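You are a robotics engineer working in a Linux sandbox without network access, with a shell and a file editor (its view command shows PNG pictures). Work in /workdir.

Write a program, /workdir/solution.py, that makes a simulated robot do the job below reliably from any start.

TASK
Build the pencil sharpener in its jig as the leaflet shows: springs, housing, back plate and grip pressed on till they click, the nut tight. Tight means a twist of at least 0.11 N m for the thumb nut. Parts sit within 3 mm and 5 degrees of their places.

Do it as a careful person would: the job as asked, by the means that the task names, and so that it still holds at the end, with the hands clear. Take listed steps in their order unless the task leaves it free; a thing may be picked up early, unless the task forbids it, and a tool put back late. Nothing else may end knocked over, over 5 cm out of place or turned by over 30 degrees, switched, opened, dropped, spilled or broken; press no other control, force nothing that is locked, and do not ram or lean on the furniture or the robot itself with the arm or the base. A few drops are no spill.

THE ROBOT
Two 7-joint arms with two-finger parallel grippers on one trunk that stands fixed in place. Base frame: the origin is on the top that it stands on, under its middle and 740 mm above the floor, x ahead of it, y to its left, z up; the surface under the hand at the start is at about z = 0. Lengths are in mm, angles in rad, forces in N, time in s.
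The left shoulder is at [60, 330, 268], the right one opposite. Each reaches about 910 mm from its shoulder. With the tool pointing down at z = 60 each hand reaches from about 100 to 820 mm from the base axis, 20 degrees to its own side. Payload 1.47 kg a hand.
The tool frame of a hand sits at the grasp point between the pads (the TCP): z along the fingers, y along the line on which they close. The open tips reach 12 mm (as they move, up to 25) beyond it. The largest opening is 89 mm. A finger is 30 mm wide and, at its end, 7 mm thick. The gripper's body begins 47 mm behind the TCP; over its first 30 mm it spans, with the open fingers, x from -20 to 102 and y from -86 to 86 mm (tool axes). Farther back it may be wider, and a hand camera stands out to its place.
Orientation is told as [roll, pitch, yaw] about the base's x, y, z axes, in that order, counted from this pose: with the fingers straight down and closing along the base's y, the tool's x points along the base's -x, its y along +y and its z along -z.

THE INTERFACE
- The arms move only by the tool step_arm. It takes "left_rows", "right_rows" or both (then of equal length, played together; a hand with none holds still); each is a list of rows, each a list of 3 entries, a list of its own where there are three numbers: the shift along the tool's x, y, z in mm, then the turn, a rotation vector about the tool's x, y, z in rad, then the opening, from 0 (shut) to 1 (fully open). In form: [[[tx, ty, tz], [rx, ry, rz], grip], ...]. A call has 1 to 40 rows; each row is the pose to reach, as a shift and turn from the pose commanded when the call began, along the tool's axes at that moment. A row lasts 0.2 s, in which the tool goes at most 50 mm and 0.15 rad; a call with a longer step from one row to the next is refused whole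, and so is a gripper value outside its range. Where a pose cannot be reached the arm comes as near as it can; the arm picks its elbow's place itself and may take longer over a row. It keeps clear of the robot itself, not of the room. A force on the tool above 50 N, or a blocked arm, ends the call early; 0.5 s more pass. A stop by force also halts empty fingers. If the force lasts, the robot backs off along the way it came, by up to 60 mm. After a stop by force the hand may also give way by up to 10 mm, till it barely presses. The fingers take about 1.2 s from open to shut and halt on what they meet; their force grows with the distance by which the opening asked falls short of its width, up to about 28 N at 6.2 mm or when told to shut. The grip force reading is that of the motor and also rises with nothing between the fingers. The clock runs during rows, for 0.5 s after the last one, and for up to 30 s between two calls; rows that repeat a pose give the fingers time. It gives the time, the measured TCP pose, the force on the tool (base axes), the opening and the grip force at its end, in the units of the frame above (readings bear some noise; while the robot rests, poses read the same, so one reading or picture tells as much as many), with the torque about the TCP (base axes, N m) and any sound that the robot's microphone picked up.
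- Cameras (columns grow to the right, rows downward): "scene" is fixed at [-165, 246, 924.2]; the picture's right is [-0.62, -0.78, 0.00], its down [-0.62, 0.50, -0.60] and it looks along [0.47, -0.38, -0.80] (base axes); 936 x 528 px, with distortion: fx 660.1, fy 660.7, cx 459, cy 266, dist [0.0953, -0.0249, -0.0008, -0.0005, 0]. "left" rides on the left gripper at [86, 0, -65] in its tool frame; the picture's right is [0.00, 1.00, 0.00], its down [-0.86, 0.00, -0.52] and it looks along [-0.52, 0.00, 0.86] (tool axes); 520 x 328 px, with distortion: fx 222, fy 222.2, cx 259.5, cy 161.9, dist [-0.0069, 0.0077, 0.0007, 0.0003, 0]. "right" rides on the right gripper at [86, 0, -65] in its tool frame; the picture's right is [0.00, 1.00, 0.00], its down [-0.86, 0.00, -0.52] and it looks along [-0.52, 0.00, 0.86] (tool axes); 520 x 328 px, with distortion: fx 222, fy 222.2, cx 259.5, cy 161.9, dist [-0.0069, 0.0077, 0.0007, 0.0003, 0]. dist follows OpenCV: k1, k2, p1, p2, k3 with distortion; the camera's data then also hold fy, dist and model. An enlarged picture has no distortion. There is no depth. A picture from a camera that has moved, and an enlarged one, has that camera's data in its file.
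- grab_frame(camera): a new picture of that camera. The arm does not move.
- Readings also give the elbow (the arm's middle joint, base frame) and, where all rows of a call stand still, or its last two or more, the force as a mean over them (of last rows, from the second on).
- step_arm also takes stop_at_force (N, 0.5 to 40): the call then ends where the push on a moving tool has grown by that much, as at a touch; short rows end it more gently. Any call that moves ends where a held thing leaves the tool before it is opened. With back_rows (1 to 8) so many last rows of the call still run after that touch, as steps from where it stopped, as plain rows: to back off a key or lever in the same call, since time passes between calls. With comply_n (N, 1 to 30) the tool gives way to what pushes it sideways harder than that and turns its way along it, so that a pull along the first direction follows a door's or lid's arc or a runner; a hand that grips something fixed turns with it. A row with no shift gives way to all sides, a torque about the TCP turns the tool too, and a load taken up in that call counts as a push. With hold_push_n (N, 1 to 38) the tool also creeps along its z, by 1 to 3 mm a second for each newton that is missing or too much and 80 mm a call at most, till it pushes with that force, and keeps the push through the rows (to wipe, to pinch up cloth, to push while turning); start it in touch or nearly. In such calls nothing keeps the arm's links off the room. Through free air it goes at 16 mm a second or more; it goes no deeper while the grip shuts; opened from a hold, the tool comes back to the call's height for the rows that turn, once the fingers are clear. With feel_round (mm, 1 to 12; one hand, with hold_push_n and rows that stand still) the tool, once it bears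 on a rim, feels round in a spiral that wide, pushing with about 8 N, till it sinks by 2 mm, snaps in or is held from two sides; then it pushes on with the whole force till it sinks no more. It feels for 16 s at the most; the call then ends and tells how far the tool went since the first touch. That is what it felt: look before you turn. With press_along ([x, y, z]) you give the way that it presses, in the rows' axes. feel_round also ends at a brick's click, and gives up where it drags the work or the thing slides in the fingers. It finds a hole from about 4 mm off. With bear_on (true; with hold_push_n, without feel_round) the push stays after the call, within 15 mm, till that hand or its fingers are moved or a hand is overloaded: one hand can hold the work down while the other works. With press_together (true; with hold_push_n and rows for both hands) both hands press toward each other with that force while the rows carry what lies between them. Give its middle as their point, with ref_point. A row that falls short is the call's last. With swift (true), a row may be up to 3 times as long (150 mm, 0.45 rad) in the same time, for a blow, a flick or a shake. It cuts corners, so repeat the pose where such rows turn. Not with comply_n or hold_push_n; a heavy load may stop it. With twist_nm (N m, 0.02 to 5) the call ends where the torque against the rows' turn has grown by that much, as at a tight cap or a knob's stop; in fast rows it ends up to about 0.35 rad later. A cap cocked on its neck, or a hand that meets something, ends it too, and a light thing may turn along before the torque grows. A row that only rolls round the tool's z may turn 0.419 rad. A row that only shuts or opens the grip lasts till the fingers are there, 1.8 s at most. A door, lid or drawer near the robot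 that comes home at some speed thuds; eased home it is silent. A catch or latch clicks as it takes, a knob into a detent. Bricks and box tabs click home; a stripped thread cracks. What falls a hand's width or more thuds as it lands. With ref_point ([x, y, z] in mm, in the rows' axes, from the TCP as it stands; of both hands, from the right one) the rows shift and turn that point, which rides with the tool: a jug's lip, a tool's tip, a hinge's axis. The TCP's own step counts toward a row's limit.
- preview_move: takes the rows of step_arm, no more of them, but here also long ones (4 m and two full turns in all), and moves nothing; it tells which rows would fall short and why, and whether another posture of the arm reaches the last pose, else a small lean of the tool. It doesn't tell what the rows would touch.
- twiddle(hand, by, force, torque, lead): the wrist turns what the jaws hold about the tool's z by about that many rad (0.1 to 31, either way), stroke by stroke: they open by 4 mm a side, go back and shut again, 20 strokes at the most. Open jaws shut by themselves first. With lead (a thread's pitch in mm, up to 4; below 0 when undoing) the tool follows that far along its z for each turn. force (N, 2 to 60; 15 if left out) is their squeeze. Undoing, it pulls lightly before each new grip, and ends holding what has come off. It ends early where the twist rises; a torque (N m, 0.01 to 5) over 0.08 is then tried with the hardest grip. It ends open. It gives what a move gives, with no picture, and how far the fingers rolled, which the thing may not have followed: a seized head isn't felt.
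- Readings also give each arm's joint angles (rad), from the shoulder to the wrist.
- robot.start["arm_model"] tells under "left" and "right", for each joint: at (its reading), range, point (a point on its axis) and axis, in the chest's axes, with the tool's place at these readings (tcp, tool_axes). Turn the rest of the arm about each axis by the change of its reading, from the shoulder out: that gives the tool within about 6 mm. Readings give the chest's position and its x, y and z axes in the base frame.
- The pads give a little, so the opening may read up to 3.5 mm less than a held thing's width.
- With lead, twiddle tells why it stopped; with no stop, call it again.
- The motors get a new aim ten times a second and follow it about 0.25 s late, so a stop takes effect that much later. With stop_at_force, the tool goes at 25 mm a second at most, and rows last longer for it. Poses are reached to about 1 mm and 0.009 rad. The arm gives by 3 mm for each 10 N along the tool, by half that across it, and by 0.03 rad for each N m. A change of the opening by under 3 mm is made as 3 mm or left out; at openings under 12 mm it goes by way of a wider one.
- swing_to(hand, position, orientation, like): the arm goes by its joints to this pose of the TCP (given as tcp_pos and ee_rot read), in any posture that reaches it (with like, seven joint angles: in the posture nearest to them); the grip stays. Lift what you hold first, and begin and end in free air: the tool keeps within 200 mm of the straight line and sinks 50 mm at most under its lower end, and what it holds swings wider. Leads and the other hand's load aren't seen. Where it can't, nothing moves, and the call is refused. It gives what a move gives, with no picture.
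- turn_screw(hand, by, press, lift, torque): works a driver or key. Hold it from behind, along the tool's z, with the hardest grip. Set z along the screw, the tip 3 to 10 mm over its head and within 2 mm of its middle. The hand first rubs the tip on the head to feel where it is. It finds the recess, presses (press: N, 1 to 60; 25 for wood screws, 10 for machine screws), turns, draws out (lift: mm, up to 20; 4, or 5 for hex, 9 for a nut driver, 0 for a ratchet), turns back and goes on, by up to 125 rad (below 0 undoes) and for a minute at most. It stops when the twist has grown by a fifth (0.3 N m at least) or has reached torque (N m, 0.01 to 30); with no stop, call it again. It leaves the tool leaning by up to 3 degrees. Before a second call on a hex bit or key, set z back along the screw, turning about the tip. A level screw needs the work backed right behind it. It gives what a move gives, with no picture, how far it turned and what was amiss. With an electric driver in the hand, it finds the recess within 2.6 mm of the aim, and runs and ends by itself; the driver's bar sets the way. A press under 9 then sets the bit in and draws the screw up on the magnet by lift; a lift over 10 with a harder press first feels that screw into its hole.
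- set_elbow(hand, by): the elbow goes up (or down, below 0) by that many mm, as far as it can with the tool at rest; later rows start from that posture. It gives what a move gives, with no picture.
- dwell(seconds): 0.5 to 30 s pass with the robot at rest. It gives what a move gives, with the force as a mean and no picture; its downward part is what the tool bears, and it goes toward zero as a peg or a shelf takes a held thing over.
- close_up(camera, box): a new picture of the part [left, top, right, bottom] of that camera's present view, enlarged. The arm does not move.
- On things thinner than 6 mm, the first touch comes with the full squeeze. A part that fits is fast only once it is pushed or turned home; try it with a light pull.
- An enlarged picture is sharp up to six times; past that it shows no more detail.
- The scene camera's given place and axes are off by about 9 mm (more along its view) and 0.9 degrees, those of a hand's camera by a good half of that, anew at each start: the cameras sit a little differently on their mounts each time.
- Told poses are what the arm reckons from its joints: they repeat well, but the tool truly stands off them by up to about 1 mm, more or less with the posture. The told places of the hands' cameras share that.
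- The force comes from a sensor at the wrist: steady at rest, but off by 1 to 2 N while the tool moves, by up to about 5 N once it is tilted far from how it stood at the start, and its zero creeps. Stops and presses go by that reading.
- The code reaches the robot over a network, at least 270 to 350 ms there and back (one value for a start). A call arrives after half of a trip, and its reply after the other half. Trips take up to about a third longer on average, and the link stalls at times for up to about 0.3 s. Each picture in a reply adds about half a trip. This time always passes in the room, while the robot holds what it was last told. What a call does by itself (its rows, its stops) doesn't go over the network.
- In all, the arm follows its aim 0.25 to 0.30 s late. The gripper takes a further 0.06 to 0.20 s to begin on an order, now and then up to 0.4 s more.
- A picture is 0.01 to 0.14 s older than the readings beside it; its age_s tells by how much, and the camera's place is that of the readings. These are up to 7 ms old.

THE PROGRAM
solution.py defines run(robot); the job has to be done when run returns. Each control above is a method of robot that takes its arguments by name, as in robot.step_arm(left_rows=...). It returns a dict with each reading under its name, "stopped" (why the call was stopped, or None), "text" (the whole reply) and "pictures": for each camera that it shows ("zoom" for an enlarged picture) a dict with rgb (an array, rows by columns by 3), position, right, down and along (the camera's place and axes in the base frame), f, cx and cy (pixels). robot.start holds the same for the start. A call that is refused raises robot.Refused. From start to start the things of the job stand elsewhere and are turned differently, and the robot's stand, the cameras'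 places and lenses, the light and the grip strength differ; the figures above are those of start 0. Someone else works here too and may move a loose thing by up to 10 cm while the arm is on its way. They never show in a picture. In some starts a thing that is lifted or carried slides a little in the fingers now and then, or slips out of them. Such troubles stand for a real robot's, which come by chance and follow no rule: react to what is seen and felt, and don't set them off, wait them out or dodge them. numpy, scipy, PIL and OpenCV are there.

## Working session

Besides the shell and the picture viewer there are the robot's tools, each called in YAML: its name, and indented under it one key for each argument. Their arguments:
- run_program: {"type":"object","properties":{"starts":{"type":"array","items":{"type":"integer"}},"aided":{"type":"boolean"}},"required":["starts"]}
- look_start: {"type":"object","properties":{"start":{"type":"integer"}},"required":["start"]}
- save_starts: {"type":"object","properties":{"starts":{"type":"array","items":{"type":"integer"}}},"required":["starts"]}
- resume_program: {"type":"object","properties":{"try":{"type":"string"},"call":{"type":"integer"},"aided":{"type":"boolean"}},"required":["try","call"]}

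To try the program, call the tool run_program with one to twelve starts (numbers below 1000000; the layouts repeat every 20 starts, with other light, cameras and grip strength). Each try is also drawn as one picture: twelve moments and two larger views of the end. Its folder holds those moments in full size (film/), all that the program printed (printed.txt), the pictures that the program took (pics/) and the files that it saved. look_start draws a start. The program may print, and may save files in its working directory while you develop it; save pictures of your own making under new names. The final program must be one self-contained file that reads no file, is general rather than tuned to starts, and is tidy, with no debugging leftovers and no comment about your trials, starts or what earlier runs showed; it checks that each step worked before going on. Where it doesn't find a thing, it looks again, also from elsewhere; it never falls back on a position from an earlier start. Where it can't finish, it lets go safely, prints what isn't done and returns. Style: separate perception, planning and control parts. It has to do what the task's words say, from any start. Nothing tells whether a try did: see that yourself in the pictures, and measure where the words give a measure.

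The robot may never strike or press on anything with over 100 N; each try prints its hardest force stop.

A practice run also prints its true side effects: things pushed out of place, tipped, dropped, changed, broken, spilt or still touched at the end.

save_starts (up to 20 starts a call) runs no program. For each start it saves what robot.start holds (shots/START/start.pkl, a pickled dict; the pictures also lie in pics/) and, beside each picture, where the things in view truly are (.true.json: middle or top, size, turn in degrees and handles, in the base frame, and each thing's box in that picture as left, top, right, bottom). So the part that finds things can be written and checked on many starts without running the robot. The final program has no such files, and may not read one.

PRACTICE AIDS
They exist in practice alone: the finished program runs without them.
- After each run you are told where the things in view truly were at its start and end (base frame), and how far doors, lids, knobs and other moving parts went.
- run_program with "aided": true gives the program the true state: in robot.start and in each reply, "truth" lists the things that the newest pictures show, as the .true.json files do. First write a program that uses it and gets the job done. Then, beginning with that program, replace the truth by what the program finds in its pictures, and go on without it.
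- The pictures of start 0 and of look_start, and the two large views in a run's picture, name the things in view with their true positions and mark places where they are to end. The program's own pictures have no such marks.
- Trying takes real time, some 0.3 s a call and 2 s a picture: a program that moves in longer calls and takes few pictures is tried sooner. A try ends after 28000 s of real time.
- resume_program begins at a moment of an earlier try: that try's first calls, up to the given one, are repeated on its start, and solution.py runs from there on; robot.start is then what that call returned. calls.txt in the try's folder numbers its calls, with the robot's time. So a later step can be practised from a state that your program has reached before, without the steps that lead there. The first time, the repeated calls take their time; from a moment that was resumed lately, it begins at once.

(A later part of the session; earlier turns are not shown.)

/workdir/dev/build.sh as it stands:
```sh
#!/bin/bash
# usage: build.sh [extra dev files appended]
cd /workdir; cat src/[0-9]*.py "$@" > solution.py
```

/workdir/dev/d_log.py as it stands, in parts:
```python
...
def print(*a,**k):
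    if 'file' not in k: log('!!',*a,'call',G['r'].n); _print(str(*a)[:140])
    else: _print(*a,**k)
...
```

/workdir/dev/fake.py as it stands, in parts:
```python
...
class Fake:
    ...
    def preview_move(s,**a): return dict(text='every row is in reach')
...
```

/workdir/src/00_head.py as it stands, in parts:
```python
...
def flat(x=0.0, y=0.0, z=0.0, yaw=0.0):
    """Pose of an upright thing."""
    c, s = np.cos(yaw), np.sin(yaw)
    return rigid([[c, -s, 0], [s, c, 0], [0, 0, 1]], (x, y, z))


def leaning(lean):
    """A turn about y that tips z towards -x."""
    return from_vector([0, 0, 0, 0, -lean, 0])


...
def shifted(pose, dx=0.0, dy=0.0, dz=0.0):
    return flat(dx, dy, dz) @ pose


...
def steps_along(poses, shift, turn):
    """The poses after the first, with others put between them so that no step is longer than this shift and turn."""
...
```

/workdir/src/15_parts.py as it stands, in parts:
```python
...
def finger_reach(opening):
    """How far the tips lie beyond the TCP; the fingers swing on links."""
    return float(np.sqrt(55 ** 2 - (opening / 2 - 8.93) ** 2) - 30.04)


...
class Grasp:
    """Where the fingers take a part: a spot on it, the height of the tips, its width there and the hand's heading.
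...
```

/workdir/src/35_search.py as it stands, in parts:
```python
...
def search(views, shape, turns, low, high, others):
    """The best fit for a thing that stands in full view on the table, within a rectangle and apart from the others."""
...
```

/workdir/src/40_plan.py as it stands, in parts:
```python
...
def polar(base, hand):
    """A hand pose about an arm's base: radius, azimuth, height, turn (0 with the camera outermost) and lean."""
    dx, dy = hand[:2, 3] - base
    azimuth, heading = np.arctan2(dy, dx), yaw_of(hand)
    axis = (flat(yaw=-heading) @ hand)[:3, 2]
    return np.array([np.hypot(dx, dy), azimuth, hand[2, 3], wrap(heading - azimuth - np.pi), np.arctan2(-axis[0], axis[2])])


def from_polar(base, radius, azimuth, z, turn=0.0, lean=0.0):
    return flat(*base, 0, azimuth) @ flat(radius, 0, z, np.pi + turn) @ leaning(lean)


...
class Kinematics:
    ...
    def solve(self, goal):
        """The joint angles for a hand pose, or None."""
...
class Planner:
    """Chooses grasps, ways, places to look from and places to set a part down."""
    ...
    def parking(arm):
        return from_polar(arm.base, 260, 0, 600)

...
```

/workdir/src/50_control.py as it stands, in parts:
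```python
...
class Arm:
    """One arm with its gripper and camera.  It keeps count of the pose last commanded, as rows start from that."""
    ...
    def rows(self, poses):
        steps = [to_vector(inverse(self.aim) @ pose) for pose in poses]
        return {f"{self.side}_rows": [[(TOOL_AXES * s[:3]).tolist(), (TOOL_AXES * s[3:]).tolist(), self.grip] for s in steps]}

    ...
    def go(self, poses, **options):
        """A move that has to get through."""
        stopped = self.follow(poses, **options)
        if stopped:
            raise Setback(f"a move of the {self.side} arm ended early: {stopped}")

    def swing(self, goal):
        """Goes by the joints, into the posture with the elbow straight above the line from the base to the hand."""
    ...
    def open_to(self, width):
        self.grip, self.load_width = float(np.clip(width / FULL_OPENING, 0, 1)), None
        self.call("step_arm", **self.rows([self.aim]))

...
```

```bash
cd /workdir && cat > dev/e2.py <<'EOF'


import re
np.set_printoptions(suppress=True,linewidth=200,precision=2)
def run(robot):
    F=open('log.txt','w',buffering=1)
    a=Arm(robot,'right'); l=Arm(robot,'left')
    l.go([shifted(l.aim,dz=60)]); l.swing(Planner.parking(l)); a.go([shifted(a.aim,dz=60)])
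    def pre(arm,poses):
        path=steps_along([arm.aim,*poses],45,.14); t=robot.preview_move(**arm.rows(path))['text']
        if 'every row' in t: return 'ok'
        m=re.search(r'row ([\d, ]+) \(row \d+: (.*?); short by ([\d.]+)',t)
        return f"{m.group(1).replace(' ','')}/{len(path)}:{m.group(2)[-8:]}:{m.group(3)}" if m else t[:150]
    for az in (.54,-.7):
        for lean in (.45,.6,.7):
            a.swing(from_polar(a.base,260,az,170,0,lean)); a.open_to(30)
            g=Grasp(0,0,1.2,18,np.pi,0,lean)
            for r in (80,87,94):
                hand=flat(*a.base,0,az)@flat(r)@g.hand; out=flat(*a.base,0,az)@flat(r+40,0,20)@g.hand
                print(az,lean,r,polar(a.base,hand)[:3],'| old',pre(a,[shifted(hand,dz=72),shifted(hand,dz=32),hand]),'| hover',pre(a,[out,shifted(hand,dz=15),hand]),'| low',pre(a,[out,hand]),file=F)
    az=.54
    for lean in (-.7,-.9,-1.1):
        a.swing(from_polar(a.base,300,az,200,2.7,0)); 
        try: a.swing(from_polar(a.base,260,az,150,2.7,lean))
        except Setback as e: print(e,file=F); continue
        for r in (80,87,94):
            hand=flat(*a.base,0,az)@flat(r,0,1.2,np.pi+2.7)@flat(4)@leaning(lean)@flat(-16,0,finger_reach(18))
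            print(az,lean,r,polar(a.base,hand)[:3],a.joints.solve(hand),pre(a,[shifted(hand,dz=32),hand]),file=F)
    a.swing(from_polar(a.base,260,0,300,0,0)); a.swing(Planner.parking(a))
    part=flat(135,-285)
    for lean in (0,.3,.5):
        for head in (0,1,-1):
            az=.54+head
            hand=part@flat(yaw=az)@Grasp(0,0,1.2,18,np.pi,12 if not lean else 0,lean).hand
            for dz in (130,250):
                top=shifted(hand,dz=dz,dx=0)
                for dx in (0,80):
                    try: l.swing(shifted(top,dx=dx)); l.open_to(30); r=pre(l,[shifted(hand,dz=32),hand])
                    except Setback as e: r='refused'
                    print('left',lean,head,dz,dx,polar(l.base,hand),r,file=F)
                    if r!='refused': break
                if r!='refused': break
EOF
dev/build.sh dev/e2.py
```

```text
(no output)
```

run_program:
  starts: [12]
  aided: true

```text
start 12: the program ran to its end; ended at 99 s after 122 calls; force stops 0; side effects: none; picture: runs/036_start12/film.png
truly, at the start (base frame, mm): chuck middle [95.0, -82.0, 23.0], turned -69.0 degrees; front plate middle [197.0, 123.0, 29.0], turned -73.0 degrees; bush middle [102.0, -201.0, 7.0], turned -123.0 degrees; spindle middle [299.0, -312.0, 44.0], turned -95.0 degrees; fluted roller middle [294.0, -363.0, 26.0], turned -95.0 degrees; ring gear middle [148.0, -403.0, 4.0], turned -55.0 degrees; clear drawer middle [189.0, -55.0, 27.0], turned -88.0 degrees; collar middle [135.0, -285.0, 4.0], turned -92.0 degrees; crank middle [208.0, -493.0, 12.0], turned -87.0 degrees; feed spring middle [290.0, -408.0, 27.0], turned -95.0 degrees; feed spring middle [286.0, -453.0, 27.0], turned -95.0 degrees; housing middle [297.0, 240.0,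 26.0], turned -121.0 degrees; back plate middle [320.0, -42.0, 6.0], turned 11.0 degrees; thumb nut middle [73.0, -432.0, 7.0], turned -121.0 degrees; crank grip middle [159.0, -502.0, 13.0], turned -58.0 degrees; leaflet middle [489.0, -76.0, 133.0], turned -95.0 degrees
truly, at the end (base frame, mm): chuck middle [95.0, -82.0, 23.0], turned -69.0 degrees; front plate middle [197.0, 123.0, 29.0], turned -73.0 degrees; bush middle [102.0, -201.0, 7.0], turned -123.0 degrees; spindle middle [299.0, -312.0, 44.0], turned -95.0 degrees; fluted roller middle [294.0, -363.0, 26.0], turned -95.0 degrees; ring gear middle [148.0, -403.0, 4.0], turned -55.0 degrees; clear drawer middle [189.0, -55.0, 27.0], turned -88.0 degrees; collar middle [135.0, -285.0, 4.0], turned -92.0 degrees; crank middle [208.0, -493.0, 12.0], turned -87.0 degrees; feed spring middle [290.0, -408.0, 27.0], turned -95.0 degrees; feed spring middle [286.0, -453.0, 27.0], turned -95.0 degrees; housing middle [297.0, 240.0, 26.0], turned -121.0 degrees; back plate middle [320.0, -42.0, 6.0], turned 11.0 degrees; thumb nut middle [73.0, -432.0, 7.0], turned -121.0 degrees; crank grip middle [159.0, -502.0, 13.0], turned -58.0 degrees; pegged block middle [293.0, -378.0, 12.0], turned -95.0 degrees
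```

```bash
cd /workdir && cat runs/036_start12/log.txt
```

```text
0.54 0.45 80 [78.93  0.54 30.63] | old 5,6,7/7:t's body:22.0 | hover 6,7/7:t's body:28.0 | low 6/6:t's body:27.0
0.54 0.45 87 [85.93  0.54 30.63] | old 5,6,7/7:t's body:17.0 | hover 5,6/6:t's body:20.0 | low 5/5:t's body:17.0
0.54 0.45 94 [92.93  0.54 30.63] | old 5,6,7/7:t's body:14.0 | hover 5,6/6:t's body:13.0 | low 5/5:t's body:6.0
0.54 0.6 80 [82.64  0.54 30.83] | old 5,6,7/7:t's body:18.0 | hover 6,7/7:t's body:26.0 | low 6/6:t's body:27.0
0.54 0.6 87 [89.64  0.54 30.83] | old 5,6,7/7:t's body:12.0 | hover 5,6/6:t's body:19.0 | low 5/5:t's body:15.0
0.54 0.6 94 [96.64  0.54 30.83] | old 4,5,6/6:t's body:7.0 | hover 5,6/6:t's body:13.0 | low ok
0.54 0.7 80 [85.27  0.54 30.6 ] | old 5,6,7/7:t's body:16.0 | hover 6,7/7:t's body:25.0 | low 6/6:t's body:27.0
0.54 0.7 87 [92.27  0.54 30.6 ] | old 5,6,7/7:t's body:11.0 | hover 5,6/6:t's body:18.0 | low 5/5:t's body:14.0
0.54 0.7 94 [99.27  0.54 30.6 ] | old 4,5,6/6:t's body:5.0 | hover 5,6/6:t's body:10.0 | low ok
-0.7 0.45 80 [78.93 -0.7  30.63] | old 5,6,7/7:t's body:21.0 | hover 6,7/7:t's body:26.0 | low 6/6:t's body:25.0
-0.7 0.45 87 [85.93 -0.7  30.63] | old 5,6,7/7:t's body:17.0 | hover 5,6/6:t's body:19.0 | low 5/5:t's body:14.0
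-0.7 0.45 94 [92.93 -0.7  30.63] | old 5,6,7/7:t's body:12.0 | hover 5,6/6:t's body:10.0 | low 5/5:t's body:4.0
-0.7 0.6 80 [82.64 -0.7  30.83] | old 5,6,7/7:t's body:17.0 | hover 6,7/7:t's body:25.0 | low 6/6:t's body:24.0
-0.7 0.6 87 [89.64 -0.7  30.83] | old 5,6,7/7:t's body:12.0 | hover 5,6/6:t's body:18.0 | low 5/5:t's body:13.0
-0.7 0.6 94 [96.64 -0.7  30.83] | old 4,5,6/6:t's body:7.0 | hover 5,6/6:t's body:10.0 | low ok
-0.7 0.7 80 [85.27 -0.7  30.6 ] | old 5,6,7/7:t's body:16.0 | hover 6,7/7:t's body:23.0 | low 6/6:t's body:24.0
-0.7 0.7 87 [92.27 -0.7  30.6 ] | old 5,6,7/7:t's body:9.0 | hover 5,6/6:t's body:16.0 | low 5/5:t's body:11.0
-0.7 0.7 94 [99.27 -0.7  30.6 ] | old 4,5,6/6:t's body:4.0 | hover 5,6/6:t's body:9.0 | low ok
0.54 -0.7 80 [87.15  0.5  30.6 ] None 5,6/6:t's body:33.0
0.54 -0.7 87 [94.15  0.5  30.6 ] None 5,6/6:t's body:25.0
0.54 -0.7 94 [101.15   0.51  30.6 ] None 5,6/6:t's body:18.0
0.54 -0.9 80 [92.48  0.48 29.25] None 5,6/6:t's body:28.0
0.54 -0.9 87 [99.47  0.48 29.25] None 5,6/6:t's body:21.0
0.54 -0.9 94 [106.46   0.49  29.25] None 4,5/5:t's body:12.0
0.54 -1.1 80 [97.5   0.46 26.78] None 5,6/6:t's body:23.0
0.54 -1.1 87 [104.48   0.46  26.78] None 5,6/6:t's body:15.0
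0.54 -1.1 94 [111.46   0.47  26.78] None 4,5/5:t's body:7.0
left 0 0 130 0 [624.53  -1.47  26.16   2.01  -0.  ] refused
left 0 0 130 80 [624.53  -1.47  26.16   2.01  -0.  ] 2,3,4/4:ther arm:43.0
left 0 1 130 0 [631.42  -1.45  26.16   2.99  -0.  ] refused
left 0 1 130 80 [631.42  -1.45  26.16   2.99  -0.  ] 2,3,4/4:t's body:42.0
left 0 -1 130 0 [613.05  -1.47  26.16   1.01  -0.  ] refused
left 0 -1 130 80 [613.05  -1.47  26.16   1.01  -0.  ] 2,3,4/4:t's body:28.0
left 0.3 0 130 0 [621.21  -1.46  29.77   2.     0.3 ] refused
left 0.3 0 130 80 [621.21  -1.46  29.77   2.     0.3 ] 3,4/4:t's body:36.0
left 0.3 1 130 0 [623.54  -1.45  29.77   2.99   0.3 ] refused
left 0.3 1 130 80 [623.54  -1.45  29.77   2.99   0.3 ] 2,3,4/4:t's body:11.0
left 0.3 -1 130 0 [617.35  -1.45  29.77   0.99   0.3 ] refused
left 0.3 -1 130 80 [617.35  -1.45  29.77   0.99   0.3 ] 2,3,4/4:t's body:9.0
left 0.5 0 130 0 [619.51  -1.45  30.78   1.99   0.5 ] refused
left 0.5 0 130 80 [619.51  -1.45  30.78   1.99   0.5 ] 3,4/4:t's body:34.0
left 0.5 1 130 0 [619.44  -1.45  30.78   2.99   0.5 ] refused
left 0.5 1 130 80 [619.44  -1.45  30.78   2.99   0.5 ] 2,3,4/4:t's body:5.0
left 0.5 -1 130 0 [619.62  -1.45  30.78   0.99   0.5 ] refused
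left 0.5 -1 130 80 [619.62  -1.45  30.78   0.99   0.5 ] refused
left 0.5 -1 250 0 [619.62  -1.45  30.78   0.99   0.5 ] refused
left 0.5 -1 250 80 [619.62  -1.45  30.78   0.99   0.5 ] refused
```

```bash
cd /workdir && cat > dev/e2.py <<'EOF'


import re
np.set_printoptions(suppress=True,linewidth=200,precision=2)
def run(robot):
    F=open('log.txt','w',buffering=1)
    a=Arm(robot,'right'); l=Arm(robot,'left'); R=a.base
    l.go([shifted(l.aim,dz=60)]); l.swing(Planner.parking(l)); a.go([shifted(a.aim,dz=60)])
    def lim(arm,az,z,turn,lean):
        rs=[190,160,140,130]+list(range(126,62,-2)); poses=[from_polar(R,r,az,z,turn,lean) for r in rs]
        t=robot.preview_move(**arm.rows(poses))['text']
        if 'every row' in t: return ' <64 '
        m=re.search(r'\(row (\d+): (.*?); short by ([\d.]+)',t)
        return f"{rs[int(m.group(1))-1]:4d}{'b' if 'body' in m.group(2) else 'o' if 'other' in m.group(2) else 'j'}" if m else t[:150]
    az=.54; a.swing(from_polar(R,260,az,170,0,.3))
    for w in (0,30,60):
        a.open_to(w)
        for turn in (0,.5,-.5,1.) if w==30 else (0,):
            for lean in (.2,.3,.45,.6):
                print('w',w,'turn',turn,'lean',lean,*[lim(a,az,z,turn,lean) for z in (22,30,38,55,80,120)],file=F)
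    for park in (0,-1.4):
        a.swing(from_polar(R,260,0,300,0,0)); a.swing(from_polar(R,260,park,600))
        l.swing(flat(270,-220,200,np.pi)); l.open_to(30)
        for az in (.6,0,-.7):
            for lean in (0,.15,.3,.45):
                print('left park',park,'az',az,'lean',lean,*[lim(l,az,z,turn,lean)+('/' if z==30 else ' ') for turn in (-1.4,-.7,0,.7) for z in (30,60)],file=F)
        l.swing(flat(300,0,300,np.pi))
EOF
dev/build.sh dev/e2.py
```

```text
(no output)
```

run_program:
  starts: [12]
  aided: true

```text
start 12: the program ran to its end; ended at 140 s after 353 calls; force stops 0; side effects: none; picture: runs/037_start12/film.png
truly, at the start (base frame, mm): chuck middle [95.0, -82.0, 23.0], turned -69.0 degrees; front plate middle [197.0, 123.0, 29.0], turned -73.0 degrees; bush middle [102.0, -201.0, 7.0], turned -123.0 degrees; spindle middle [299.0, -312.0, 44.0], turned -95.0 degrees; fluted roller middle [294.0, -363.0, 26.0], turned -95.0 degrees; ring gear middle [148.0, -403.0, 4.0], turned -55.0 degrees; clear drawer middle [189.0, -55.0, 27.0], turned -88.0 degrees; collar middle [135.0, -285.0, 4.0], turned -92.0 degrees; crank middle [208.0, -493.0, 12.0], turned -87.0 degrees; feed spring middle [290.0, -408.0, 27.0], turned -95.0 degrees; feed spring middle [286.0, -453.0, 27.0], turned -95.0 degrees; housing middle [297.0, 240.0, 26.0], turned -121.0 degrees; back plate middle [320.0, -42.0, 6.0], turned 11.0 degrees; thumb nut middle [73.0, -432.0, 7.0], turned -121.0 degrees; crank grip middle [159.0, -502.0, 13.0], turned -58.0 degrees; leaflet middle [489.0, -76.0, 133.0], turned -95.0 degrees
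truly, at the end (base frame, mm): chuck middle [95.0, -82.0, 23.0], turned -69.0 degrees; front plate middle [197.0, 123.0, 29.0], turned -73.0 degrees; bush middle [102.0, -201.0, 7.0], turned -123.0 degrees; spindle middle [299.0, -312.0, 44.0], turned -95.0 degrees; fluted roller middle [294.0, -363.0, 26.0], turned -95.0 degrees; ring gear middle [148.0, -403.0, 4.0], turned -55.0 degrees; clear drawer middle [189.0, -55.0, 27.0], turned -88.0 degrees; collar middle [135.0, -285.0, 4.0], turned -92.0 degrees; crank middle [208.0, -493.0, 12.0], turned -87.0 degrees; feed spring middle [290.0, -408.0, 27.0], turned -95.0 degrees; feed spring middle [286.0, -453.0, 27.0], turned -95.0 degrees; housing middle [297.0, 240.0, 26.0], turned -121.0 degrees; back plate middle [320.0, -42.0, 6.0], turned 11.0 degrees; thumb nut middle [73.0, -432.0, 7.0], turned -121.0 degrees; crank grip middle [159.0, -502.0, 13.0], turned -58.0 degrees; leaflet middle [489.0, -76.0, 133.0], turned -95.0 degrees
```

```bash
cd /workdir && cat runs/037_start12/log.txt
```

```text
w 0 turn 0 lean 0.2  122b  122b  118b  106j   98b  102b
w 0 turn 0 lean 0.3   96b   94b   94b  100b  100b   90b
w 0 turn 0 lean 0.45   88b   92b   96b  102b  102b   90b
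w 0 turn 0 lean 0.6   88b   94b   98b  104b  104b   92b
w 30 turn 0 lean 0.2  122b  122b  118b  106j   98b  102b
w 30 turn 0 lean 0.3   96b   94b   94b  100b  100b   90b
w 30 turn 0 lean 0.45   88b   92b   96b  102b  102b   90b
w 30 turn 0 lean 0.6   88b   94b   98b  104b  104b   92b
w 30 turn 0.5 lean 0.2  126b  130b  122b  110j  104b  104b
w 30 turn 0.5 lean 0.3  102b  100b  100b  106b  106b   94b
w 30 turn 0.5 lean 0.45   94b   98b  102b  108b  108b   96b
w 30 turn 0.5 lean 0.6   92b   98b  104b  110b  110b   98b
w 30 turn -0.5 lean 0.2  130b  126b  126b  112j  106b  102b
w 30 turn -0.5 lean 0.3  104b  102b  104b  108b  108b   96b
w 30 turn -0.5 lean 0.45   98b  102b  104b  110b  110b   98b
w 30 turn -0.5 lean 0.6   96b  102b  106b  112b  112b  100b
w 30 turn 1.0 lean 0.2  140b  140b  140b  124j  108j  104b
w 30 turn 1.0 lean 0.3  118b  118b  108j  108b  108b   98b
w 30 turn 1.0 lean 0.45  102b  104b  106b  110b  110b   98b
w 30 turn 1.0 lean 0.6  100b  104b  108b  110b  110b   98b
w 60 turn 0 lean 0.2  122b  122b  118b  106j   98b  102b
w 60 turn 0 lean 0.3   96b   94b   94b   94b   96b   90b
w 60 turn 0 lean 0.45   86b   90b   94b   96b   98b   84b
w 60 turn 0 lean 0.6   84b   90b   96b   98b   98b   86b
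left park 0 az 0.6 lean 0  140b/  130b   120o/  118o   122o/  120o   118o/  118o 
left park 0 az 0.6 lean 0.15  140b/  130b   112b/  106b   108b/  108b   108o/  108o 
left park 0 az 0.6 lean 0.3  140b/  126b   104b/  108b    94b/  100b   100b/  108b 
left park 0 az 0.6 lean 0.45  130b/  126b   104b/  110b    92b/  102b   100b/  110b 
left park 0 az 0 lean 0  140b/  130b   122o/  116o   126o/  124b   120o/  120o 
left park 0 az 0 lean 0.15  140b/  130b   112b/  110b   112b/  112b   112b/  112b 
left park 0 az 0 lean 0.3  190j/  190j   190j/  190j    98b/  100b   106b/  112b 
left park 0 az 0 lean 0.45  190j/  190j   190j/  190j    94b/  104b   106b/  114b 
left park 0 az -0.7 lean 0  190j/  190j   190j/  190j   190j/  190j   190j/  190j 
left park 0 az -0.7 lean 0.15  190j/  190j   190j/  190j   190j/  190j   190j/  190j 
left park 0 az -0.7 lean 0.3  190j/  190j   190j/  190j   190j/  190j   190j/  190j 
left park 0 az -0.7 lean 0.45  190j/  190j   190j/  190j   190j/  190j   190j/  190j 
left park -1.4 az 0.6 lean 0  160o/  160o   160o/  160o   160o/  160o   160o/  160o 
left park -1.4 az 0.6 lean 0.15  160o/  160o   130o/  140o   124o/  130o   116o/  126o 
left park -1.4 az 0.6 lean 0.3  140o/  140o   112o/  118o    94b/  100o   100b/  108b 
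left park -1.4 az 0.6 lean 0.45  140o/  140o   104b/  110b    92b/  102b   100b/  110b 
left park -1.4 az 0 lean 0  160o/  160o   160o/  160o   160o/  160o   160o/  160o 
left park -1.4 az 0 lean 0.15  190o/  190o   140o/  140o   140o/  140o   140o/  160o 
left park -1.4 az 0 lean 0.3  190o/  190j   190j/  190j   104o/  114o   114o/  122o 
left park -1.4 az 0 lean 0.45  190j/  190j   190j/  190j    94b/  104b   106b/  114b 
left park -1.4 az -0.7 lean 0  190o/  190o   190o/  190o   190o/  190o   190o/  190o 
left park -1.4 az -0.7 lean 0.15  190o/  190o   190o/  190o   190o/  190o   190o/  190o 
left park -1.4 az -0.7 lean 0.3  190o/  190j   190j/  190o   190j/  190j   190j/  190j 
left park -1.4 az -0.7 lean 0.45  190o/  190j   190j/  190j   190j/  190j   190j/  190j 
```

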